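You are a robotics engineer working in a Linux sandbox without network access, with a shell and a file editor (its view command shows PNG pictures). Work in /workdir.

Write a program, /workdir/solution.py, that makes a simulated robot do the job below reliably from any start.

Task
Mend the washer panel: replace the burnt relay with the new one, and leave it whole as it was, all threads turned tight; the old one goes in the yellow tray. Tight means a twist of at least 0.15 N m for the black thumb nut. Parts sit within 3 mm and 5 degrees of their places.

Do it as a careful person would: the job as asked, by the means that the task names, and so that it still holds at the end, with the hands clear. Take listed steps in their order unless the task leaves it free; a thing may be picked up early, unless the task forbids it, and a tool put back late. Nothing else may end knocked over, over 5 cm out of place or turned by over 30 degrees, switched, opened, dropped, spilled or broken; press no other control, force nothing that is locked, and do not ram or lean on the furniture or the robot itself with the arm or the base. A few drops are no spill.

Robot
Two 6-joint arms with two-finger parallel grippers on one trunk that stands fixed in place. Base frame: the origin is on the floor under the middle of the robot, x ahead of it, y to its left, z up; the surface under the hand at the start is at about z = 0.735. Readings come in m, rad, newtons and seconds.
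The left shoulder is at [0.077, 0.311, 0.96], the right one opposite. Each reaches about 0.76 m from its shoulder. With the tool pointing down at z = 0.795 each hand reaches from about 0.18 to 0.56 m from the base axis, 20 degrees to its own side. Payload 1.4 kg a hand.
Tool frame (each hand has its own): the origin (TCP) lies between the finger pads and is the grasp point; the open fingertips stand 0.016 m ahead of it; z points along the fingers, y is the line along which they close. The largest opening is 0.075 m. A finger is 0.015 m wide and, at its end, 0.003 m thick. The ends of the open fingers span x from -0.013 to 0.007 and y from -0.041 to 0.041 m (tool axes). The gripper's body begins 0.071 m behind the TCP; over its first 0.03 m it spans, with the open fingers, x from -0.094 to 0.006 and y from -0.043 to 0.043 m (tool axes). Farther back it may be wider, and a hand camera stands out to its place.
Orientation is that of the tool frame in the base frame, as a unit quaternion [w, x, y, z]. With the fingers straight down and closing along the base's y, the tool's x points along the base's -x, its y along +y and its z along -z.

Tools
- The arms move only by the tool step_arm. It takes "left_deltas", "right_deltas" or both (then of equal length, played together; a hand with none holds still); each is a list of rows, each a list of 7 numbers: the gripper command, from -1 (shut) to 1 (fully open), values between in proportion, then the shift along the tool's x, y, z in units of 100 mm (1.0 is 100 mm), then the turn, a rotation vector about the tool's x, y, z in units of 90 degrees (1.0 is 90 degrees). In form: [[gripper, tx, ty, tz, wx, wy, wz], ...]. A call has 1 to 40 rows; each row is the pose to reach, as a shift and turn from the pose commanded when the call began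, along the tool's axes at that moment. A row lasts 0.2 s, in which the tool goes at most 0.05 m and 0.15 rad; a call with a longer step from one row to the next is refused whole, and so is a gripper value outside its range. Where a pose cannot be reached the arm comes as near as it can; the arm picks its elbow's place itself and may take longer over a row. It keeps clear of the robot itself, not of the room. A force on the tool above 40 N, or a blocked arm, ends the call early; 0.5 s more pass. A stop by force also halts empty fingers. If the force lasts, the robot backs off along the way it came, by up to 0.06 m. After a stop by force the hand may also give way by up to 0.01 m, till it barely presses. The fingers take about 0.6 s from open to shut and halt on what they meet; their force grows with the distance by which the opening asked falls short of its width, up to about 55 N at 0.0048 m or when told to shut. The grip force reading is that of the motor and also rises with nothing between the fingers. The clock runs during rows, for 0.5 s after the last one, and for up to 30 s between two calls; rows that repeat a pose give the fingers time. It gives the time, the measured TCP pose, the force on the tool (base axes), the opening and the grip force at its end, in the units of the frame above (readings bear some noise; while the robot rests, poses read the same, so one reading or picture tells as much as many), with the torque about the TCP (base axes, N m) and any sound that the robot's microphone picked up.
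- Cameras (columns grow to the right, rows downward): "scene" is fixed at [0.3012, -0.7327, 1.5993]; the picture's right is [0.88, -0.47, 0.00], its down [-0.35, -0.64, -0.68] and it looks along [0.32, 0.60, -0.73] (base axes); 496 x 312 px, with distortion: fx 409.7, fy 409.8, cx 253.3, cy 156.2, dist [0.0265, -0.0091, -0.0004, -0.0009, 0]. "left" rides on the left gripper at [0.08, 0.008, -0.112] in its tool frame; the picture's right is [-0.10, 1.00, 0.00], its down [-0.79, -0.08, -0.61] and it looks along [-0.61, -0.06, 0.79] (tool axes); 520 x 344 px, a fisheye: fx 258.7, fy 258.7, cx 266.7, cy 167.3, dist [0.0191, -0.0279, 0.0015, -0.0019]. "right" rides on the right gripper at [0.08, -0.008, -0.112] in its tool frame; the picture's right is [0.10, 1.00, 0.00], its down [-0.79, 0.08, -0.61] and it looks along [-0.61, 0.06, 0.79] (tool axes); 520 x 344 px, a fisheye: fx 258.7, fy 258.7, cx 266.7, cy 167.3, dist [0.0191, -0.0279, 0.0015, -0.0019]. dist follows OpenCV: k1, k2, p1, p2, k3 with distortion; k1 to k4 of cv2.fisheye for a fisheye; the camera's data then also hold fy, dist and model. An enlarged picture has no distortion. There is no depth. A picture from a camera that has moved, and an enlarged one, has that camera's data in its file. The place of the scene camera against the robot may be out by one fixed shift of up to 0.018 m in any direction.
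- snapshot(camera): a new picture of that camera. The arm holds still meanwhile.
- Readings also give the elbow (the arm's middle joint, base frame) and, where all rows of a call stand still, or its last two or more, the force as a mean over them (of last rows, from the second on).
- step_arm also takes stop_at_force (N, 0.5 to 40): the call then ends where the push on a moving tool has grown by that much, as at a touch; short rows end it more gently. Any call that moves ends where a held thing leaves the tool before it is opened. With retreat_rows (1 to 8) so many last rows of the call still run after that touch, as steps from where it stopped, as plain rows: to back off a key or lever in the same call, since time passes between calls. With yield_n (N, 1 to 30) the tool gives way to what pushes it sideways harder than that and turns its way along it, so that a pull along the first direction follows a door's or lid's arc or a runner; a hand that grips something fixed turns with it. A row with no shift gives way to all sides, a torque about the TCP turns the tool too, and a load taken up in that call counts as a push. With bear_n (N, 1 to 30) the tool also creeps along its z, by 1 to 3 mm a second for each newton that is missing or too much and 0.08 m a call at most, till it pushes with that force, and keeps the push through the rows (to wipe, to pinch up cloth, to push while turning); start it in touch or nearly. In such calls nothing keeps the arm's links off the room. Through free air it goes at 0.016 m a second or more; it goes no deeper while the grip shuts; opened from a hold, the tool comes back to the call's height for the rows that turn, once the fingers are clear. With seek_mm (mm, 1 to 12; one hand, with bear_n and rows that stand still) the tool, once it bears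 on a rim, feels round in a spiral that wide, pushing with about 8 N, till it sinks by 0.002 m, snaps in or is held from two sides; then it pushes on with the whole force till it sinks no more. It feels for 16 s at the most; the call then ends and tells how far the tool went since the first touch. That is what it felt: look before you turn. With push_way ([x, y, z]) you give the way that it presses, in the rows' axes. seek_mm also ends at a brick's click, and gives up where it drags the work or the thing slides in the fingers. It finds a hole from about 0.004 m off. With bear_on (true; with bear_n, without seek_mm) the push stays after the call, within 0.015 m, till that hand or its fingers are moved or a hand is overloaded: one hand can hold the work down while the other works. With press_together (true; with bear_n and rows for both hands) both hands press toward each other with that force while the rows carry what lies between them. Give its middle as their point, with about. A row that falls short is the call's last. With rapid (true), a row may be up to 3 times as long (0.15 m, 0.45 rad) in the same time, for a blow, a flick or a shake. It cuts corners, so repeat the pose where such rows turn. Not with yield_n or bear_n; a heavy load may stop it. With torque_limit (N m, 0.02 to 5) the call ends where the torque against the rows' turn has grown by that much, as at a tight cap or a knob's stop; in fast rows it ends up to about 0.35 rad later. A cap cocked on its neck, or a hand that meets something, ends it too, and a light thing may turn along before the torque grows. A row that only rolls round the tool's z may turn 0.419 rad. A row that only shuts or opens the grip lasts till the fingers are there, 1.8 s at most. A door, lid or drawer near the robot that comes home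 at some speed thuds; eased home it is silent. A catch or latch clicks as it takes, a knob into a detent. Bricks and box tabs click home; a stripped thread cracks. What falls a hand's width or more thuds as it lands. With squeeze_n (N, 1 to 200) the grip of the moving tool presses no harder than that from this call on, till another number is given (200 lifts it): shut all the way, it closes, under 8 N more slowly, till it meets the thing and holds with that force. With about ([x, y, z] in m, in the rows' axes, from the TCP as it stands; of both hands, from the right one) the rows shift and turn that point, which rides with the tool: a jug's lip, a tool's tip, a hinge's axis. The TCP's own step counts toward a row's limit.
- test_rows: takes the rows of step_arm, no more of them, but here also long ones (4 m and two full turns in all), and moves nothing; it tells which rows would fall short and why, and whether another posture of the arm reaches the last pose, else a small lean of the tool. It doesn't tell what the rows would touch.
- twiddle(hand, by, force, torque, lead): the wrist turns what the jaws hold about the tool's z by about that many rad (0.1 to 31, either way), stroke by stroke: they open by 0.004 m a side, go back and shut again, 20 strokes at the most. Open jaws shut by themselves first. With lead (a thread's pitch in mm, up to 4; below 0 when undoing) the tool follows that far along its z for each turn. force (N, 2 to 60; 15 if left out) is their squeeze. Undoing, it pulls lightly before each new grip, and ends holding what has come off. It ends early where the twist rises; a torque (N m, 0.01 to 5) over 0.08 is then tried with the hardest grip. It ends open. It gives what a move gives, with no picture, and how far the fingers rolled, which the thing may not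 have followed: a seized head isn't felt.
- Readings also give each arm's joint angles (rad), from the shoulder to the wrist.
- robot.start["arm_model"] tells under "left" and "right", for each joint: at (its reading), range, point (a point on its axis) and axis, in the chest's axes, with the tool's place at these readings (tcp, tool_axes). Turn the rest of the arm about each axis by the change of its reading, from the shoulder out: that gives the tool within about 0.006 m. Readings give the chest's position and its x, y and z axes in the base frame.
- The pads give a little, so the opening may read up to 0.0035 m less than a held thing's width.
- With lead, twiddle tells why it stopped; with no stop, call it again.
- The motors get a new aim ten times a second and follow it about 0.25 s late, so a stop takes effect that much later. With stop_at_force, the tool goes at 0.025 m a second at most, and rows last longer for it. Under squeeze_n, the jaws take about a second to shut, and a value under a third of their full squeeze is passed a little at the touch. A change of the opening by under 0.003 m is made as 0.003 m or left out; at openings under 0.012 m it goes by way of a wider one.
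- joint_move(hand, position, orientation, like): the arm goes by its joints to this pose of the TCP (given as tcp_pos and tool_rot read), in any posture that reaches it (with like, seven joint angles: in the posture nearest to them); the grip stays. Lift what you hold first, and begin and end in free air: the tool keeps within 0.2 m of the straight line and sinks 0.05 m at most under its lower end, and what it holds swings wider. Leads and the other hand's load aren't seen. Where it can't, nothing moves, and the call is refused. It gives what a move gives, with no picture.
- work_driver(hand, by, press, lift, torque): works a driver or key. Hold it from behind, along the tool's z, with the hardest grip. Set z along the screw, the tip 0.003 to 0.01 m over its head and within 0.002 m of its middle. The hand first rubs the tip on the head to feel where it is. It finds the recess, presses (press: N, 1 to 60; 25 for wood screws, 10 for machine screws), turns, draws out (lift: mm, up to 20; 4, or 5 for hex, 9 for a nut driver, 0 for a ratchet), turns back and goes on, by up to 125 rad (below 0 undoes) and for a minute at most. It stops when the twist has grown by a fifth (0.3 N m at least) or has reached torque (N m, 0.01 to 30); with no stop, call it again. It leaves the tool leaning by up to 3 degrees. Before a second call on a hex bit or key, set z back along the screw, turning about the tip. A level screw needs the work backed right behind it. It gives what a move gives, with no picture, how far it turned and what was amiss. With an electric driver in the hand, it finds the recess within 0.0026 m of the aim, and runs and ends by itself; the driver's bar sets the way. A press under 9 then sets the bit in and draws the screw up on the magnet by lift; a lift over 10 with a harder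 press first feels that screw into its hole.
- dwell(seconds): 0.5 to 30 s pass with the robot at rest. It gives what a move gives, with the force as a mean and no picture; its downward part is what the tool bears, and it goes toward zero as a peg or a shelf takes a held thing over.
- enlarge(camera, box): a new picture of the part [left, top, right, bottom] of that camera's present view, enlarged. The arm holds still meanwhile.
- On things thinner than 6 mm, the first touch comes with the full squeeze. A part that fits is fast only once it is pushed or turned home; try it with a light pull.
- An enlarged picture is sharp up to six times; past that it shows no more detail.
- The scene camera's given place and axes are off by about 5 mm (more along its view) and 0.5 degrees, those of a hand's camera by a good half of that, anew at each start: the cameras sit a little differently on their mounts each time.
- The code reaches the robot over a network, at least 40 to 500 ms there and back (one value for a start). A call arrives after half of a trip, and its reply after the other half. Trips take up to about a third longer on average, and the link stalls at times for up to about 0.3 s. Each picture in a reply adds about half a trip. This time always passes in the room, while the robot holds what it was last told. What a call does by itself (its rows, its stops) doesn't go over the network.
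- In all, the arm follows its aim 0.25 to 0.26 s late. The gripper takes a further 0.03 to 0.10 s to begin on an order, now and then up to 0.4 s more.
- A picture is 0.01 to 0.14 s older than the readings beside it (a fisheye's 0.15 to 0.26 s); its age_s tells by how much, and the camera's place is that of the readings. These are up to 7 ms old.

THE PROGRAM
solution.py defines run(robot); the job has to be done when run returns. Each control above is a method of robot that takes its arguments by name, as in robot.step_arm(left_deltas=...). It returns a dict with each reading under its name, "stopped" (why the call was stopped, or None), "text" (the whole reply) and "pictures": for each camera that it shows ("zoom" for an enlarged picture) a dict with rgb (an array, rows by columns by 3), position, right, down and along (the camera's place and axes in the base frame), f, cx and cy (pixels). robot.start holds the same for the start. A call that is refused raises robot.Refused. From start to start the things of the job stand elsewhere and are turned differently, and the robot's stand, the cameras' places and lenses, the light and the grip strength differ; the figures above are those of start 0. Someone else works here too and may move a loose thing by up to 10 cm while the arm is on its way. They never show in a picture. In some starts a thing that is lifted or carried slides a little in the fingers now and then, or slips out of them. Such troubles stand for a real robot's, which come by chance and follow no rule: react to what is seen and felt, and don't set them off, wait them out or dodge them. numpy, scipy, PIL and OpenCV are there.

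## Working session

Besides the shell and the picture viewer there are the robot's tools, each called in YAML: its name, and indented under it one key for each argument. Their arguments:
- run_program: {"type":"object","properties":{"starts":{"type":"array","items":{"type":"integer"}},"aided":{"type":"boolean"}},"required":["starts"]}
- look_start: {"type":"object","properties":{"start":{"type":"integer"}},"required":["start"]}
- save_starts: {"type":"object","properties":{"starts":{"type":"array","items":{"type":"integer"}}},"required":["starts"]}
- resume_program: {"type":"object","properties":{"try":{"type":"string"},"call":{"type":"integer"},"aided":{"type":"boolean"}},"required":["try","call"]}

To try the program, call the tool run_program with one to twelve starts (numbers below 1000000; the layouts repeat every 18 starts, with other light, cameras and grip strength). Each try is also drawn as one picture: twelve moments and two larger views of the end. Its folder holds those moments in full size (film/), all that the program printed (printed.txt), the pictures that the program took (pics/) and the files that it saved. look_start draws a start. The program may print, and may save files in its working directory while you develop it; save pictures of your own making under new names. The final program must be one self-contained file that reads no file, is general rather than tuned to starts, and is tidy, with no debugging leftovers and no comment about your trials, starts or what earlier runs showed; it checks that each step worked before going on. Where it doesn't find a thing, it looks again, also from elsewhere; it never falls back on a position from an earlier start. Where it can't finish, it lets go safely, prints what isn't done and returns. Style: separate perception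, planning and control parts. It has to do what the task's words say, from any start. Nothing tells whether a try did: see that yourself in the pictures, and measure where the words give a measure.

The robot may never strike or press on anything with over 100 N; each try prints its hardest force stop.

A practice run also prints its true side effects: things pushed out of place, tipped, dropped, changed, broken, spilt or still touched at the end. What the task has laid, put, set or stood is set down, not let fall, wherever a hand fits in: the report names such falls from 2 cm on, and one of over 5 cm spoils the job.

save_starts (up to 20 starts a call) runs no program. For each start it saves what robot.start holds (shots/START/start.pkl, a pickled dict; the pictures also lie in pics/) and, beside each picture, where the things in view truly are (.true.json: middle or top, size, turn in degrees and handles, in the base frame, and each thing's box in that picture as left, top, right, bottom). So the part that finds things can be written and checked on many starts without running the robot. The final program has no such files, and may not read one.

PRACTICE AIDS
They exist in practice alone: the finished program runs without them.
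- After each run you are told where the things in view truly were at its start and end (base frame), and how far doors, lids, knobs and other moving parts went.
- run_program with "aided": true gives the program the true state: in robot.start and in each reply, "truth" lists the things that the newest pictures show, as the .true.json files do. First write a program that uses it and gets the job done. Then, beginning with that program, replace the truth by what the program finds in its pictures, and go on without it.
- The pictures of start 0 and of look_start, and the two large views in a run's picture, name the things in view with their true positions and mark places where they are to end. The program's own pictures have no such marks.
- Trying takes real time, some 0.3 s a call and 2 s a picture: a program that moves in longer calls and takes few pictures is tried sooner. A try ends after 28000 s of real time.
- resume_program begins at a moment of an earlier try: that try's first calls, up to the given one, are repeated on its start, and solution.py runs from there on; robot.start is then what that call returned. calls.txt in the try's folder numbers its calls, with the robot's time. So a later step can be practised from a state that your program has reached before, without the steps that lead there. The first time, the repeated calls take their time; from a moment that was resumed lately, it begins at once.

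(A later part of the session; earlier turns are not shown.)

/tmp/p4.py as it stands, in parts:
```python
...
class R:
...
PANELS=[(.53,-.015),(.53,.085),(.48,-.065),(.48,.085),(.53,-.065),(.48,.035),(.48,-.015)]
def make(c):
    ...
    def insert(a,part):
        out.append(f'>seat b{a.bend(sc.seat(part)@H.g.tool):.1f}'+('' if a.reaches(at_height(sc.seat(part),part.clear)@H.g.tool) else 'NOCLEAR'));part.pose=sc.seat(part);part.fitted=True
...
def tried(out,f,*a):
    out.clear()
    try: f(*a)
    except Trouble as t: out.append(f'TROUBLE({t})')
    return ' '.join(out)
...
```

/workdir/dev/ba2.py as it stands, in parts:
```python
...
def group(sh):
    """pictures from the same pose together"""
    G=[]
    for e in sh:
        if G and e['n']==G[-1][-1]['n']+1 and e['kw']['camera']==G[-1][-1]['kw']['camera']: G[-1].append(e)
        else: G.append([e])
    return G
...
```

```bash
cd /workdir; cat > /tmp/r5.py <<'E'
import re,glob,numpy as np,collections
home={'fascia':(0,0),'hood':(0,82),'new relay':(0,82),'left nut':(0,122),'right nut':(0,-122),'knob':(0,-66)}
D=collections.defaultdict(list)
for f in sorted(glob.glob('/workdir/runs/04*/dev.txt')+glob.glob('/workdir/runs/03[78]*/dev.txt')):
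    for l in open(f):
        m=re.match(r' \[(\d+)\] lower (.+?) (True|False) o \S+ \[(.+?)\]',l)
        if m:
            v=np.array([float(x) for x in m.group(4).split()]);D[m.group(2),m.group(3)].append((round(float(np.linalg.norm(v[:2]-home[m.group(2)])),1),f.split('/')[3],m.group(1)))
for k,v in sorted(D.items()): print(k,len(v),'median',np.median([x[0] for x in v]),sorted(v)[-4:])
E
python3 /tmp/r5.py; cat /tmp/p4.py
```

```text
('fascia', 'False') 2 median 4.6 [(1.1, '038_start115', '336'), (8.1, '038_start113', '361')]
('fascia', 'True') 25 median 0.6 [(1.2, '046_start250', '322'), (1.5, '044_start218', '857'), (1.6, '038_start122', '315'), (2.0, '038_start113', '389')]
('hood', 'False') 28 median 5.300000000000001 [(6.7, '042_start205', '1051'), (6.8, '042_start205', '1080'), (7.0, '042_start205', '1138'), (7.3, '042_start205', '753')]
('hood', 'True') 27 median 1.2 [(1.9, '038_start109', '311'), (2.2, '038_start111', '325'), (2.2, '038_start118', '345'), (2.8, '044_start218', '750')]
('knob', 'False') 1 median 6.4 [(6.4, '046_start245', '566')]
('knob', 'True') 23 median 0.6 [(0.9, '046_start245', '579'), (1.0, '046_start244', '615'), (1.2, '046_start250', '471'), (1.6, '038_start112', '480')]
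('left nut', 'False') 1 median 3.3 [(3.3, '046_start245', '407')]
('left nut', 'True') 26 median 0.6 [(1.1, '044_start218', '889'), (1.5, '038_start121', '370'), (1.6, '044_start217', '426'), (10.3, '046_start234', '385')]
('new relay', 'False') 7 median 2.5 [(2.5, '042_start205', '449'), (2.9, '042_start205', '476'), (4.0, '042_start205', '310'), (6.1, '042_start205', '374')]
('new relay', 'True') 33 median 1.5 [(2.0, '046_start247', '258'), (2.1, '042_start205', '405'), (2.2, '042_start205', '508'), (2.3, '038_start108', '276')]
('right nut', 'True') 23 median 0.9 [(1.5, '038_start113', '518'), (1.7, '038_start109', '477'), (1.7, '038_start114', '425'), (2.1, '046_start241', '429')]
import sys;sys.path.insert(0,'/workdir/dev')
from core import *
import json
class R:
    def __init__(s,st): s.start=st;s.Refused=Exception
PANELS=[(.53,-.015),(.53,.085),(.48,-.065),(.48,.085),(.53,-.065),(.48,.035),(.48,-.015)]
def make(c):
    st=pickle.load(open('shots/0/start.pkl','rb'));job=Job(R(st));sc=job.scene;H=job.hands;out=[]
    for a in (job.left,job.right): a.calibration.base=inverse(upright([*c,0.735]))
    sc.tray.pose=upright([0,-.255,.009]);sc.new_relay.pose=upright([-.03,.28,.009])
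    def take(arms,part,goals,yaws=None,holds=None,leans=LEANS):
        for a in arms:
            g=plan_grip(a,part,goals(),yaws(a) if yaws else None,BOARD+sc.solids([part]),leans)
            if g:
                T=part.pose@g.tool;q=a.solve(T)
                if part.fast:
                    try: plan_helper(a.partner,holds,a,q,g.opening)
                    except Trouble: out.append('NOHELPER')
                    part.fast=False
                up=shifted(T,UP*(part.size[2]-part.hold+0.028))
                H.g=g;out.append(f'{a.side[0]}{np.arccos(-T[2,2])/DEG:.0f}b{q[2]:.1f}'+('' if a.reaches(up) else 'NOUP'));return a
    def set_down(a,part,goals):
        ob=BOARD+sc.solids([part])
        for G in goals:
            t=G@H.g.tool
            if a.reaches(t) and a.reaches(shifted(t,HEAD_ROOM)) and hand_clear(t,ob):
                out.append(f'>({G[0,3]*1000:.0f},{G[1,3]*1000:.0f})b{a.bend(t):.1f}')
                part.pose=upright(G[:3,3]*[1,1,tilt_of(G)<.1],yaw_of(G))
                if tilt_of(G)>.1:
                    left=part.tip-tilt_of(G);part.lay(min(part.rests[:3] if 'nut' in part.name else part.rests[:2],key=lambda r:abs(np.arccos(r[2,2])-left)))
                return
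        raise Trouble('NO DOWN')
    def insert(a,part):
        out.append(f'>seat b{a.bend(sc.seat(part)@H.g.tool):.1f}'+('' if a.reaches(at_height(sc.seat(part),part.clear)@H.g.tool) else 'NOCLEAR'));part.pose=sc.seat(part);part.fitted=True
    H.take=take;H.set_down=set_down;H.insert=insert;H.find=lambda *a:None;H.lift_out=lambda a,p:setattr(p,'fitted',False)
    return job,out
def tried(out,f,*a):
    out.clear()
    try: f(*a)
    except Trouble as t: out.append(f'TROUBLE({t})')
    return ' '.join(out)
def scrap(job):
    r=job.scene.old_relay
    goals=lambda:[upright(carry(job.scene.tray.pose,UP*3*MM),yaw_of(r.pose)+t*DEG) for t in(0,20,-20,45,-45)]
    a=job.fetch([job.right,job.left],r,goals);job.hands.set_down(a,r,goals())
def moves(job,out,p,f):
    sc=job.scene;T0=p.pose;bad=[];n=0
    for ang,d in itertools.product(range(0,360,45),(0.06,0.1)):
        T=upright(T0[:3,3]*[1,1,0]+d*level(ang*DEG),yaw_of(T0)+(ang%90-20)*DEG*0.3)
        T=at_height(T,sc.floor(T[:3,3],p));pts=carry(T,p.solids[0].frame())
        if safe_height(pts.min(0),pts.max(0),0.008,BOARD+sc.solids([p]))>T[2,3]+.001: continue
        p.pose,p.fitted=T,False;s=tried(out,f);n+=1
        look=any(lookout(a,T[:3,3]*[1,1,0]+UP*.01,.15) is not None for a in(job.left,job.right))
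        if 'TROUBLE' in s or 'NO' in s or not look: bad.append(f'{ang}/{d}: {s} {look}')
    p.pose,p.fitted=T0,False
    return f'moves {n-len(bad)}/{n}',bad
if __name__=='__main__':
  for c in PANELS[int(sys.argv[1])::2]:
    job,out=make(c);sc=job.scene;print('==',c,flush=True)
    for a in(job.left,job.right):
        place=carry(a.calibration.foot(),a.chain.points[0]*[0,1.1,0]+[0.3,0,0])
        if not a.reaches(aimed([place[0],place[1],0.17],0,10*DEG)): print('REST unreachable',a.side)
        if not a.reaches(aimed([-0.075,0.175*a.outward,0.11],-0.35*a.outward,15*DEG)): print('WATCH unreachable',a.side)
    print('  retrace looks',[lookout(job.arms_for(p)[0],sc.seat(p)[:3,3],0.06) is not None for p in sc.parts[1:-1]],[plan_stroke(job.arms_for(n)[0],sc.seat(n)[:3,3]+UP*.007)[1]/DEG for n in(sc.left_nut,sc.right_nut)])
    for p in(sc.knob,sc.right_nut,sc.left_nut,sc.fascia,sc.hood,sc.old_relay): print('  off',p.name,tried(out,job.remove,p),flush=True)
    print('  scrap',*moves(job,out,sc.old_relay,lambda:scrap(job)),tried(out,scrap,job),flush=True)
    for p in(sc.new_relay,sc.hood,sc.fascia,sc.left_nut,sc.right_nut,sc.knob): print('  on',p.name,*moves(job,out,p,lambda:job.bring(p)),tried(out,job.bring,p),flush=True)
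```

```bash
cd /workdir; cat > /tmp/p7.py <<'E'
import sys;sys.path.insert(0,'/tmp')
from p4 import *
for c in PANELS[int(sys.argv[1])::2]:
    job,out=make(c);sc=job.scene;print('==',c,flush=True)
    print('  off',*[f'{p.name}: {tried(out,job.remove,p)} |' for p in(sc.knob,sc.right_nut,sc.left_nut,sc.fascia,sc.hood,sc.old_relay)],'scrap',tried(out,scrap,job))
    print('  on',*[f'{p.name}: {tried(out,job.bring,p)} |' for p in(sc.new_relay,sc.hood,sc.fascia,sc.left_nut,sc.right_nut,sc.knob)],flush=True)
E
(python3 /tmp/p7.py 0 > /tmp/o0.txt & python3 /tmp/p7.py 1 > /tmp/o1.txt; wait); cat /tmp/o0.txt /tmp/o1.txt; cat /tmp/p6.py; cat tools/ed.py
```

```text
== (0.53, -0.015)
  off knob: r15b1.0 >(-125,-185)b2.1 | right nut: r15b1.2 >(-125,-245)b2.1 | left nut: l15b1.1 >(-125,182)b2.0 | fascia: r30b0.9 >(-140,0)b1.8 | hood: l15b0.9 >(-125,240)b2.1 | burnt relay: l15b0.9 >(-62,-10)b0.9 | scrap r15b1.2 >(0,-255)b1.4
  on new relay: l15b1.6 >seat b0.9 | hood: l15b2.1 >seat b0.9 | fascia: r30b1.8 >seat b0.9 | left nut: l15b2.0 >seat b1.1 | right nut: r15b2.1 >seat b1.2 | knob: r15b2.1 >seat b1.0 |
== (0.48, -0.065)
  off knob: r15b1.5 >(-125,-185)b2.3 | right nut: r15b1.6 >(-125,-245)b2.3 | left nut: l15b1.3 >(-125,182)b2.1 | fascia: r15b1.2 >(-140,0)b2.0 | hood: l15b1.1 >(-125,240)b2.2 | burnt relay: l15b1.1 >(-62,-10)b0.9 | scrap r15b1.7 >(0,-255)b1.7
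  on new relay: l15b1.8 >seat b1.1 | hood: l15b2.2 >seat b1.1 | fascia: r15b2.0 >seat b1.2 | left nut: l15b2.1 >seat b1.3 | right nut: r15b2.4 >seat b1.6 | knob: r15b2.3 >seat b1.5 |
== (0.53, -0.065)
  off knob: r15b1.2 >(-125,-185)b2.1 | right nut: r15b1.3 >(-125,-245)b2.1 | left nut: l20b1.1 >(-125,182)b2.0 | fascia: r25b1.0 >(-140,0)b1.9 | hood: l25b1.1 >(-125,240)b2.2 | burnt relay: l25b1.1 >(-62,-10)b0.9 | scrap r15b1.4 >(0,-255)b1.4
  on new relay: l25b1.8 >seat b1.1 | hood: l25b2.2 >seat b1.1 | fascia: r25b1.9 >seat b1.0 | left nut: l20b2.0 >seat b1.1 | right nut: r15b2.1 >seat b1.3 | knob: r15b2.1 >seat b1.2 |
== (0.48, -0.015)
  off knob: r15b1.4 >(-125,-185)b2.3 | right nut: r15b1.5 >(-125,-245)b2.3 | left nut: l15b1.4 >(-125,182)b2.2 | fascia: r15b1.0 >(-140,0)b1.8 | hood: l15b1.3 >(-125,240)b2.3 | burnt relay: l15b1.3 >(-62,-10)b1.3 | scrap r15b1.5 >(0,-255)b1.7
  on new relay: l15b1.9 >seat b1.3 | hood: l15b2.3 >seat b1.3 | fascia: r15b1.8 >seat b1.0 | left nut: l15b2.2 >seat b1.4 | right nut: r15b2.3 >seat b1.5 | knob: r15b2.3 >seat b1.4 |
== (0.53, 0.085)
  off knob: r25b0.9 >(-125,-185)b2.1 | right nut: r20b1.0 >(-125,-245)b2.1 | left nut: l15b1.3 >(-125,182)b2.1 | fascia: l20b1.0 >(-140,0)b1.9 | hood: l15b1.3 >(-125,240)b2.1 | burnt relay: l15b1.3 >(-62,-10)b1.4 | scrap r25b0.9 >(0,-255)b1.6
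  on new relay: l15b1.6 >seat b1.3 | hood: l15b2.1 >seat b1.3 | fascia: l20b1.9 >seat b1.0 | left nut: l15b2.1 >seat b1.3 | right nut: r20b2.1 >seat b1.0 | knob: r25b2.1 >seat b0.9 |
== (0.48, 0.085)
  off knob: r20b1.1 >(-125,-185)b2.2 | right nut: r15b1.2 >(-125,-245)b2.2 | left nut: l15b1.6 >(-125,182)b2.3 | fascia: l15b1.3 >(-140,0)b2.0 | hood: l15b1.6 >(-125,240)b2.3 | burnt relay: l15b1.6 >(-62,-10)b1.7 | scrap r15b1.0 >(0,-255)b1.5
  on new relay: l15b1.9 >seat b1.6 | hood: l15b2.3 >seat b1.6 | fascia: l15b2.0 >seat b1.3 | left nut: l15b2.3 >seat b1.6 | right nut: r15b2.2 >seat b1.2 | knob: r20b2.2 >seat b1.1 |
== (0.48, 0.035)
  off knob: r15b1.2 >(-125,-185)b2.2 | right nut: r15b1.4 >(-125,-245)b2.3 | left nut: l15b1.6 >(-125,182)b2.3 | fascia: l15b1.1 >(-140,0)b1.9 | hood: l15b1.5 >(-125,240)b2.3 | burnt relay: l15b1.5 >(-62,-10)b1.5 | scrap r15b1.3 >(0,-255)b1.7
  on new relay: l15b1.9 >seat b1.5 | hood: l15b2.3 >seat b1.5 | fascia: l15b1.9 >seat b1.1 | left nut: l15b2.3 >seat b1.6 | right nut: r15b2.3 >seat b1.4 | knob: r15b2.2 >seat b1.2 |
import sys;sys.path.insert(0,'/tmp');sys.path.insert(0,'/workdir/dev')
from p4 import *
import time
for c in PANELS[int(sys.argv[1])::2]:
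    job,out=make(c);sc=job.scene;print('==',c,flush=True)
    for p in(sc.knob,sc.right_nut,sc.left_nut,sc.fascia,sc.hood,sc.old_relay): tried(out,job.remove,p)
    tried(out,scrap,job)
    p=sc.new_relay
    for xy in((.011,.25),(-.03,.3),(.03,.32)):
      for yaw in range(-180,180,45):
        t=time.time()
        p.pose=upright([*xy,0],yaw*DEG);p.pose=at_height(p.pose,sc.floor(p.pose[:3,3],p));p.fitted=False
        print('  ',xy,yaw,tried(out,job.bring,p),f'{time.time()-t:.1f}s',flush=True)
def sub(f,a,b):
    f='/workdir/src/'+f.split('/')[-1];s=open(f).read();assert s.count(a)==1,(f,a,s.count(a));open(f,'w').write(s.replace(a,b))
def between(f,a,b,new):
    f='/workdir/src/'+f.split('/')[-1];s=open(f).read();assert s.count(a)==1,(f,a,s.count(a));i=s.index(a);j=s.index(b,i+1) if b else len(s);open(f,'w').write(s[:i]+new+s[j:])
```

```bash
cd /workdir; grep -H "offset .* None" runs/04*/dev.txt runs/03[78]*/dev.txt | cut -c1-150; echo; grep -h "offset .* nut" runs/04[46]*/dev.txt | sed -E 's/.*nut \[ *([^ ]+) +([^ ]+) +([^ ]+) .*s=([0-9.]+).*/\3 \4/' | sort -n | awk '{printf "%s/%s ",$1,$2}'; echo; grep -h "tighten" runs/046*/dev.txt | cut -c1-140
```

```text
runs/042_start200/dev.txt:     offset new relay None s=0.33 ([-93.0, 397.0, -0.0], -53.0, 0)
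runs/042_start200/dev.txt:     offset new relay None s=0.39 ([-93.0, 397.0, -0.0], -53.0, 0)
runs/042_start200/dev.txt:     offset new relay None s=0.35 ([-93.0, 397.0, -0.0], -53.0, 0)
runs/042_start200/dev.txt:     offset new relay None s=0.33 ([-93.0, 397.0, -0.0], -53.0, 0)
runs/042_start200/dev.txt:     offset new relay None s=0.31 ([-93.0, 397.0, -0.0], -53.0, 0)
runs/042_start200/dev.txt:     offset new relay None s=0.33 ([-93.0, 397.0, -0.0], -53.0, 0)
runs/042_start200/dev.txt:     offset new relay None s=0.33 ([-93.0, 397.0, -0.0], -53.0, 0)
runs/042_start200/dev.txt:     offset new relay None s=0.37 ([-93.0, 397.0, -0.0], -53.0, 0)
runs/042_start200/dev.txt:     offset new relay None s=0.30 ([-93.0, 397.0, -0.0], -53.0, 0)
runs/042_start205/dev.txt:     offset hood None s=0.16 None
runs/042_start205/dev.txt:     offset hood None s=0.19 None
runs/042_start205/dev.txt:     offset hood None s=0.17 None
runs/042_start214/dev.txt:     offset new relay None s=0.40 ([-5.0, 210.0, 14.0], -58.0, 0)
runs/042_start214/dev.txt:     offset new relay None s=0.39 ([-5.0, 210.0, 14.0], -58.0, 0)
runs/042_start214/dev.txt:     offset new relay None s=0.27 ([-5.0, 210.0, 14.0], -58.0, 0)
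runs/042_start214/dev.txt:     offset new relay None s=0.39 ([-5.0, 210.0, 14.0], -58.0, 0)
runs/042_start214/dev.txt:     offset new relay None s=0.39 ([-5.0, 210.0, 14.0], -58.0, 0)
runs/042_start214/dev.txt:     offset new relay None s=0.27 ([-5.0, 210.0, 14.0], -58.0, 0)
runs/046_start234/dev.txt:     offset left nut None s=0.07 ([155.0, 164.0, 0.0], -85.0, 180)
runs/046_start234/dev.txt:     offset left nut None s=0.06 ([155.0, 164.0, 0.0], -85.0, 180)
runs/046_start234/dev.txt:     offset left nut None s=0.07 ([155.0, 164.0, 0.0], -85.0, 180)
runs/038_start108/dev.txt:     offset right nut [ -0.2  -0.    7.7 -22.7   2.3   0. ] s=0.86 None
runs/038_start108/dev.txt:     offset left nut [  0.1   0.1   6.9 -14.  -13.    0. ] s=0.90 None
runs/038_start108/dev.txt:     offset new relay [ -0.2   0.    0.4   4.  -14.7   3. ] s=0.52 None
runs/038_start108/dev.txt:     offset hood [-0.4  0.6 -0.3 -3.8 -4.9 -4.7] s=0.98 None
runs/038_start108/dev.txt:     offset fascia [-0.5  0.5 -0.  -0.  -0.  -0.3] s=0.98 None
runs/038_start108/dev.txt:     offset left nut [-0.2 -0.   1.5  7.1  4.4  0. ] s=0.69 None
runs/038_start108/dev.txt:     offset right nut [-0.  -0.3  1.  15.9  7.8  0. ] s=0.34 None
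runs/038_start108/dev.txt:     offset knob [-0.3  0.1  1.3  1.2 -1.7 -0. ] s=0.42 None
runs/038_start109/dev.txt:     offset right nut [ -0.1   0.3   7.4  -2.1 -18.5   0.1] s=0.91 None
runs/038_start109/dev.txt:     offset left nut [ -0.2   0.3   7.2 -11.4 -12.9  -0. ] s=0.92 None
runs/038_start109/dev.txt:     offset new relay [ -0.2   0.    0.4   2.8 -12.6   1.9] s=0.46 None
runs/038_start109/dev.txt:     offset hood [ 0.4 -0.3 -0.1  1.4  0.   0.1] s=1.00 None
runs/038_start109/dev.txt:     offset fascia [ 0.3 -0.4  0.   0.4 -4.7  1.3] s=0.91 None
runs/038_start109/dev.txt:     offset left nut [-0.2 -0.1  1.9  8.9 -8.1  0. ] s=0.82 None
runs/038_start109/dev.txt:     offset right nut [ 0.  -0.4  1.1 21.4 10.1  0.1] s=0.28 None
runs/038_start109/dev.txt:     offset knob [-0.3  0.3  1.1  1.3 -3.3  0. ] s=0.32 None
runs/038_start110/dev.txt:     offset right nut [ 0.3  0.2  8.1 -9.7  7.6  0. ] s=0.86 None
runs/038_start110/dev.txt:     offset left nut [ -0.2   0.6   7.2 -16.4  -6.8   0. ] s=0.95 None
runs/038_start110/dev.txt:     offset new relay [-0.2  0.   0.2  6.4 -5.2  2.3] s=0.49 None
runs/038_start110/dev.txt:     offset hood [-0.3 -0.5 -0.4 -0.9 -7.  -0.6] s=1.00 None
runs/038_start110/dev.txt:     offset fascia [-0.2  0.6 -0.1 -0.9 -1.6 -1.2] s=0.99 None
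runs/038_start110/dev.txt:     offset left nut [ -0.3  -0.2   1.9  12.9 -15.2   0. ] s=0.83 None
runs/038_start110/dev.txt:     offset right nut [ 0.  -0.4  1.  13.1 -4.1  0. ] s=0.86 None
runs/038_start110/dev.txt:     offset knob [-0.1  0.2  1.2  3.3 -5.4  0. ] s=0.46 None
runs/038_start111/dev.txt:     offset right nut [  0.1   0.3   7.6 -13.4  -2.4   0. ] s=0.84 None
runs/038_start111/dev.txt:     offset left nut [  0.1   0.2   7.  -15.5  -4.2   0.1] s=0.85 None
runs/038_start111/dev.txt:     offset new relay [ -0.1   0.1   0.2   3.8 -15.4   1.9] s=0.52 None
runs/038_start111/dev.txt:     offset hood [ 0.3 -0.5  0.   3.  -2.3  0.2] s=0.96 None
runs/038_start111/dev.txt:     offset fascia [ 0.3  0.6 -0.   0.7  4.4 -2.9] s=1.00 None
runs/038_start111/dev.txt:     offset left nut [ -0.1  -0.3   1.1  -1.4 -11.8   0.1] s=0.75 None
runs/038_start111/dev.txt:     offset right nut [ 0.  -0.4  1.1 19.7 -8.3 -0. ] s=0.81 None
runs/038_start111/dev.txt:     offset knob [-0.1  0.   1.2  4.  -5.3  0. ] s=0.42 None
runs/038_start112/dev.txt:     offset right nut [ -0.1   0.2   7.2 -13.8 -12.6  -0.1] s=0.88 None
runs/038_start112/dev.txt:     offset left nut [  0.1   0.3   7.  -16.7  -3.4  -0. ] s=0.91 None
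runs/038_start112/dev.txt:     offset new relay [ -0.2   0.1   0.5   3.1 -13.9   2.7] s=0.40 None
runs/038_start112/dev.txt:     offset hood [ 0.  -0.2 -0.1 -0.4  4.4 -3. ] s=0.98 None
runs/038_start112/dev.txt:     offset fascia [ 0.4 -0.4 -0.1  1.9 -4.5  0.5] s=0.92 None
runs/038_start112/dev.txt:     offset left nut [-0.7  0.3  1.2 10.  -9.  -0. ] s=0.70 None
runs/038_start112/dev.txt:     offset right nut [ 0.1 -0.3  0.9 12.   4.6  0. ] s=0.82 None
runs/038_start112/dev.txt:     offset knob [-0.3  0.2  1.1  0.7 -3.1  0. ] s=0.26 None
runs/038_start113/dev.txt:     offset right nut [-0.  -0.1  7.9  0.7 -8.5  0. ] s=0.87 None
runs/038_start113/dev.txt:     offset left nut [ 0.1 -0.   7.3 -9.4 -7.6 -0. ] s=0.93 None
runs/038_start113/dev.txt:     offset new relay [-0.5  0.   0.3  2.3 -4.8  1.6] s=0.93 None
runs/038_start113/dev.txt:     offset hood [ 0.5  0.6 -0.1 -1.1 -3.8  2.7] s=1.00 None
runs/038_start113/dev.txt:     offset fascia [ 0.6  0.5 -0.1 -1.9  2.4 -1.7] s=0.90 None
runs/038_start113/dev.txt:     offset left nut [ -0.1  -0.1   1.3   7.9 -13.    0. ] s=0.77 None
runs/038_start113/dev.txt:     offset right nut [-0.1 -0.5  1.3 16.5  4.5  0. ] s=0.51 None
runs/038_start113/dev.txt:     offset knob [-0.4  0.   1.4  0.1 -1.   0. ] s=0.34 None
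runs/038_start114/dev.txt:     offset right nut [-0.   0.1  7.9 -1.8 -9.   0. ] s=0.93 None
runs/038_start114/dev.txt:     offset left nut [  0.4   0.3   6.3 -17.8   1.5   0.1] s=0.85 None
runs/038_start114/dev.txt:     offset new relay [-0.3  0.1  0.4  5.4 -8.9  1.8] s=0.52 None
runs/038_start114/dev.txt:     offset hood [  0.3  -0.4  -0.2  -1.   -2.1 -10.7] s=1.00 None
runs/038_start114/dev.txt:     offset fascia [-0.1  0.3 -0.1 -1.2 -9.8 -1. ] s=0.99 None
runs/038_start114/dev.txt:     offset left nut [-0.2 -0.2  1.6  5.6 -5.5 -0. ] s=0.81 None
runs/038_start114/dev.txt:     offset right nut [-0.1 -0.3  1.2 18.2 -3.4  0. ] s=0.88 None
runs/038_start114/dev.txt:     offset knob [-0.3  0.6  1.5  1.2 -2.6  0. ] s=0.64 None
runs/038_start115/dev.txt:     offset right nut [ 0.2  0.2  8.2 -3.4 -4.2  0. ] s=0.92 None
runs/038_start115/dev.txt:     offset left nut [-0.3  0.3  6.8 -6.8 -0.5 -0. ] s=0.95 None
runs/038_start115/dev.txt:     offset new relay [ -0.1  -0.    0.4   0.3 -16.    1.1] s=0.41 None
runs/038_start115/dev.txt:     offset hood [ 0.1 -0.3 -0.2 -1.3  3.  11.8] s=1.00 None
runs/038_start115/dev.txt:     offset fascia [-0.1  0.3 -0.1 -1.8 -5.5 -2.8] s=0.99 None
runs/038_start115/dev.txt:     offset left nut [ -0.1   0.1   1.2   7.1 -13.5  -0.1] s=0.25 None
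runs/038_start115/dev.txt:     offset right nut [-0.  -0.4  1.2 17.7  0.3 -0. ] s=0.84 None
runs/038_start115/dev.txt:     offset knob [-0.2  0.2  1.4  3.3 -3.4  0. ] s=0.41 None
runs/038_start118/dev.txt:     offset right nut [ -0.1  -0.1   7.2   1.9 -16.8   0.1] s=0.93 None
runs/038_start118/dev.txt:     offset left nut [-0.1  0.3  7.1 -9.8 -9.8  0. ] s=0.94 None
runs/038_start118/dev.txt:     offset new relay [ -0.2   0.    0.4   5.5 -13.   -1.1] s=0.50 None
runs/038_start118/dev.txt:     offset hood [ 0.3 -0.3 -0.1 -1.7  4.9  0.1] s=0.98 None
runs/038_start118/dev.txt:     offset fascia [-0.  -0.3 -0.1  1.7 -2.5  0.1] s=0.91 None
runs/038_start118/dev.txt:     offset left nut [-0.2 -0.2  1.4  9.3 -4.   0. ] s=0.86 None
runs/038_start118/dev.txt:     offset right nut [-0.  -0.5  1.1 19.4 -2.2 -0. ] s=0.36 None
runs/038_start118/dev.txt:     offset knob [-0.3  0.6  0.8  0.7 -3.8  0. ] s=0.32 None
runs/038_start119/dev.txt:     offset right nut [  0.2   0.2   7.4 -11.4   3.1   0. ] s=0.84 None
runs/038_start119/dev.txt:     offset left nut [  0.2   0.1   7.2 -12.5   5.7   0. ] s=0.97 None
runs/038_start121/dev.txt:     offset right nut [ -0.    0.1   7.5 -14.6  -5.5   0.1] s=0.82 None
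runs/038_start121/dev.txt:     offset left nut [ -0.4   0.6   6.6 -30.4 -12.4   0.1] s=0.85 None
runs/038_start121/dev.txt:     offset new relay [-0.2  0.   0.2  3.3 -7.  -4.8] s=0.48 None
runs/038_start121/dev.txt:     offset hood [ 0.2  0.4 -0.3 -4.3 -2.9  1.5] s=0.43 None
runs/038_start121/dev.txt:     offset fascia [-0.7  0.4  0.  -0.4 -4.2  1.6] s=0.94 None
runs/038_start121/dev.txt:     offset left nut [-0.2 -0.1  1.6  4.7 -7.2 -0.1] s=0.75 None
runs/038_start121/dev.txt:     offset right nut [-0.  -0.3  1.  10.4 -1.2 -0. ] s=0.88 None
runs/038_start121/dev.txt:     offset knob [-0.3 -0.   1.3  1.5 -1.4  0. ] s=0.40 None
runs/038_start122/dev.txt:     offset right nut [ -0.2   0.1   7.6  -8.8 -11.3   0. ] s=0.85 None
runs/038_start122/dev.txt:     offset left nut [  0.    0.2   7.  -17.9   1.7   0. ] s=0.90 None
runs/038_start122/dev.txt:     offset new relay [ -0.2   0.    0.3   3.3 -11.6   1.5] s=0.48 None
runs/038_start122/dev.txt:     offset hood [ 0.4  0.1 -0.1 -0.1 -3.3  2.6] s=0.98 None
runs/038_start122/dev.txt:     offset fascia [-0.1  0.1 -0.   0.2 -6.2  0.1] s=1.00 None
runs/038_start122/dev.txt:     offset left nut [-0.2 -0.2  1.7  8.3 -7.7  0. ] s=0.73 None
runs/038_start122/dev.txt:     offset right nut [ 0.  -0.3  1.  17.8 -1.7 -0.1] s=0.86 None
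runs/038_start122/dev.txt:     offset knob [-0.1 -0.1  1.1  1.2 -1.9  0. ] s=0.62 None

offset/left offset/left offset/left 1./0.26 1./0.31 1./0.31 1./0.44 1./0.78 1.1/0.22 1.1/0.57 1.1/0.81 1.1/0.83 1.2/0.82 1.2/0.86 1.3/0.26 1.3/0.57 1.3/0.72 1.3/0.72 1.4/0.67 1.4/0.83 1.5/0.90 1.6/0.28 1.6/0.75 1.7/0.37 1.7/0.61 1.7/0.73 1.7/0.75 1.8/0.32 1.9/0.86 6.5/0.82 6.6/0.86 6.6/0.92 6.7/0.86 6.7/0.88 6.7/0.97 6.8/0.92 6.8/0.96 6.9/0.91 7./0.91 7.1/0.82 7.1/0.88 7.1/0.90 7.1/0.91 7.1/0.92 7.1/0.93 7.1/0.94 7.2/0.82 7.2/0.86 7.2/0.89 7.2/0.93 7.2/0.94 7.2/0.94 7.3/0.77 7.3/0.84 7.3/0.98 7.3/1.00 7.4/0.86 7.4/0.91 7.4/0.92 7.5/0.81 7.5/0.86 7.5/0.86 7.5/0.90 7.5/0.92 7.6/0.84 7.6/0.90 7.7/0.85 7.7/0.88 7.7/0.91 7.7/0.92 7.8/0.78 
 [420] tighten left nut False o 0.0415 [  0.2 121.8  51. ] ([155.0, 164.0, 0.0], -85.0, 180)
 [598] tighten left nut True o 0.0418 [  0.5 121.6  51. ] ([1.0, 122.0, 45.0], 137.0, 0)
 [674] tighten right nut True o 0.0416 [  -0.6 -121.3   51. ] ([0.0, -122.0, 45.0], -28.0, 0)
 [406] tighten left nut True o 0.0418 [  1.5 122.   51. ] ([1.0, 121.0, 45.0], -2.0, 0)
 [475] tighten right nut True o 0.0418 [  -0.6 -122.2   51. ] ([-1.0, -122.0, 45.0], -19.0, 0)
 [432] tighten left nut True o 0.0422 [  0.5 121.7  51. ] ([1.0, 122.0, 45.0], -8.0, 0)
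 [499] tighten right nut True o 0.0422 [  -0.2 -121.2   51. ] ([-1.0, -122.0, 45.0], -22.0, 0)
 [402] tighten left nut True o 0.0421 [  0.2 121.9  51. ] ([1.0, 122.0, 45.0], -3.0, 0)
 [467] tighten right nut True o 0.0416 [  -0.5 -121.8   51. ] ([-1.0, -122.0, 45.0], -27.0, 0)
 [490] tighten left nut True o 0.0417 [ -0.1 122.1  51. ] ([1.0, 122.0, 45.0], -5.0, 0)
 [561] tighten right nut False o 0.0423 [  -0.2 -121.1   51. ] ([-1.0, -122.0, 45.0], 33.0, 0)
 [591] tighten right nut True o 0.0419 [  -0.3 -121.1   45. ] ([-1.0, -122.0, 45.0], 21.0, 0)
 [475] tighten left nut True o 0.0423 [  0.  122.2  51. ] ([1.0, 122.0, 45.0], 34.0, 0)
 [536] tighten right nut True o 0.0423 [  -0.1 -121.3   51. ] ([0.0, -122.0, 45.0], -7.0, 0)
 [393] tighten left nut True o 0.0416 [ -0.1 122.   51. ] ([1.0, 122.0, 45.0], -13.0, 0)
 [462] tighten right nut True o 0.0423 [   0.3 -121.7   51. ] ([-1.0, -122.0, 45.0], 161.0, 0)
 [389] tighten left nut True o 0.0419 [ -0.2 122.1  51. ] ([0.0, 122.0, 45.0], -7.0, 0)
 [445] tighten right nut True o 0.0419 [   0.  -121.2   51. ] ([-1.0, -122.0, 45.0], -17.0, 0)
```

```bash
cd /workdir; for s in 244 245 247 238; do echo == $s; awk '/###### 12/,/###### 14/' runs/046_start$s/dev.txt | grep -E "let_go|spin|tighten|offset|step_arm|close" | cut -c1-170; done; cat runs/046_start244/printed.txt; ls runs/046_start244
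```

```text
== 244
 [441] close left nut True o 0.0237 [-130.7  183.     0.6] ([-130.0, 184.0, 0.0], 11.0, 0)
 [460] let_go left nut  o 0.0396 [  0.6 122.1  51. ] ([1.0, 122.0, 51.0], 11.0, 0)
 [482] spin left nut  o 0.042 [ -0.1 122.1  51. ] ([1.0, 122.0, 45.0], -3.0, 0)
 [490] tighten left nut True o 0.0417 [ -0.1 122.1  51. ] ([1.0, 122.0, 45.0], -5.0, 0)
     offset left nut [-0.1  0.   1.5  4.6 -8.6  0. ] s=0.90 ([1.0, 122.0, 45.0], -5.0, 0)
 [501] close right nut True o 0.0234 [-126.8 -246.6    1.2] ([-126.0, -246.0, 0.0], 57.0, 0)
 [517] let_go right nut  o 0.0394 [  -0.1 -121.7   51. ] ([0.0, -122.0, 51.0], 57.0, 0)
 [545] spin right nut  o 0.0419 [  -0.2 -121.1   51. ] ([-1.0, -122.0, 45.0], 42.0, 0)
 [561] tighten right nut False o 0.0423 [  -0.2 -121.1   51. ] ([-1.0, -122.0, 45.0], 33.0, 0)
     offset right nut [-0.1 -0.7  1.1 24.8 -5.3  0.1] s=0.22 ([-1.0, -122.0, 45.0], 33.0, 0)
 [575] spin right nut  o 0.0425 [  -0.3 -121.1   45. ] ([-1.0, -122.0, 45.0], 29.0, 0)
 [591] tighten right nut True o 0.0419 [  -0.3 -121.1   45. ] ([-1.0, -122.0, 45.0], 21.0, 0)
     offset right nut [-0.1 -0.6  1.  26.1 -1.7  0.1] s=0.26 ([-1.0, -122.0, 45.0], 21.0, 0)
== 245
 [386] close left nut True o 0.0236 [-129.2  182.6    1.4] ([-128.0, 182.0, 0.0], 54.0, 0)
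 [436] let_go left nut  o 0.0396 [  0.1 121.9  51. ] ([0.0, 122.0, 51.0], 56.0, 0)
 [459] spin left nut  o 0.042 [  0.  122.2  51. ] ([1.0, 122.0, 45.0], 43.0, 0)
 [475] tighten left nut True o 0.0423 [  0.  122.2  51. ] ([1.0, 122.0, 45.0], 34.0, 0)
     offset left nut [ -0.3  -0.2   1.7   4.2 -18.    0. ] s=0.75 ([1.0, 122.0, 45.0], 34.0, 0)
 [487] close right nut True o 0.0238 [-127.6 -246.4    1.2] ([-128.0, -245.0, 0.0], 5.0, 0)
 [506] let_go right nut  o 0.0398 [   0.  -121.7   51. ] ([0.0, -122.0, 51.0], 7.0, 0)
 [530] spin right nut  o 0.0421 [  -0.1 -121.3   51. ] ([0.0, -122.0, 45.0], -7.0, 0)
 [536] tighten right nut True o 0.0423 [  -0.1 -121.3   51. ] ([0.0, -122.0, 45.0], -7.0, 0)
     offset right nut [-0.  -0.6  1.4 17.4  6.5 -0. ] s=0.83 ([0.0, -122.0, 45.0], -7.0, 0)
== 247
 [344] close left nut True o 0.0234 [-128.   183.7    0.3] ([-128.0, 184.0, 0.0], 4.0, 0)
 [361] let_go left nut  o 0.0395 [ -0.1 121.4  51. ] ([0.0, 122.0, 51.0], 4.0, 0)
 [382] spin left nut  o 0.0423 [ -0.1 122.   51. ] ([0.0, 122.0, 45.0], -9.0, 0)
 [393] tighten left nut True o 0.0416 [ -0.1 122.   51. ] ([1.0, 122.0, 45.0], -13.0, 0)
     offset left nut [-0.1 -0.1  1.4 10.3 -4.4  0. ] s=0.67 ([1.0, 122.0, 45.0], -13.0, 0)
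 [407] close right nut True o 0.0241 [-130.7 -244.8    0.9] ([-129.0, -244.0, 0.0], -180.0, 0)
 [425] let_go right nut  o 0.0399 [   0.4 -122.    51. ] ([0.0, -122.0, 51.0], -180.0, 0)
 [447] spin right nut  o 0.0416 [   0.3 -121.7   51. ] ([-1.0, -122.0, 45.0], 163.0, 0)
 [462] tighten right nut True o 0.0423 [   0.3 -121.7   51. ] ([-1.0, -122.0, 45.0], 161.0, 0)
     offset right nut [-0.  -0.3  1.  17.7 -4.   0.1] s=0.44 ([-1.0, -122.0, 45.0], 161.0, 0)
== 238
 [357] close left nut True o 0.0235 [-128.4  181.8    0.5] ([-128.0, 181.0, 0.0], 12.0, 0)
 [374] let_go left nut  o 0.0394 [  0.5 122.2  51. ] ([1.0, 122.0, 51.0], 12.0, 0)
 [396] spin left nut  o 0.0423 [  1.5 122.   51. ] ([1.0, 121.0, 45.0], 1.0, 0)
 [406] tighten left nut True o 0.0418 [  1.5 122.   51. ] ([1.0, 121.0, 45.0], -2.0, 0)
     offset left nut [-0.1 -0.4  1.3 20.7 -5.5  0. ] s=0.26 ([1.0, 121.0, 45.0], -2.0, 0)
 [418] close right nut True o 0.0241 [-128.9 -246.3    0.2] ([-130.0, -246.0, 0.0], -2.0, 0)
 [437] let_go right nut  o 0.04 [  -0.2 -122.4   51. ] ([-1.0, -123.0, 51.0], -2.0, 0)
 [459] spin right nut  o 0.0423 [  -0.6 -122.2   51. ] ([-1.0, -123.0, 45.0], -14.0, 0)
 [475] tighten right nut True o 0.0418 [  -0.6 -122.2   51. ] ([-1.0, -122.0, 45.0], -19.0, 0)
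     offset right nut [ -0.   -0.3   1.1  17.  -18.5  -0.1] s=0.57 ([-1.0, -122.0, 45.0], -19.0, 0)
DONE step 15 ['the new relay does not snap in']
calls.txt
ck_1.pkl
ck_10.pkl
ck_11.pkl
ck_12.pkl
ck_13.pkl
ck_14.pkl
ck_15.pkl
ck_16.pkl
ck_2.pkl
ck_3.pkl
ck_4.pkl
ck_5.pkl
ck_6.pkl
ck_7.pkl
ck_8.pkl
ck_9.pkl
ck_t1.pkl
dev.txt
film
film.png
log.pkl
pics
printed.txt
solution.py
```

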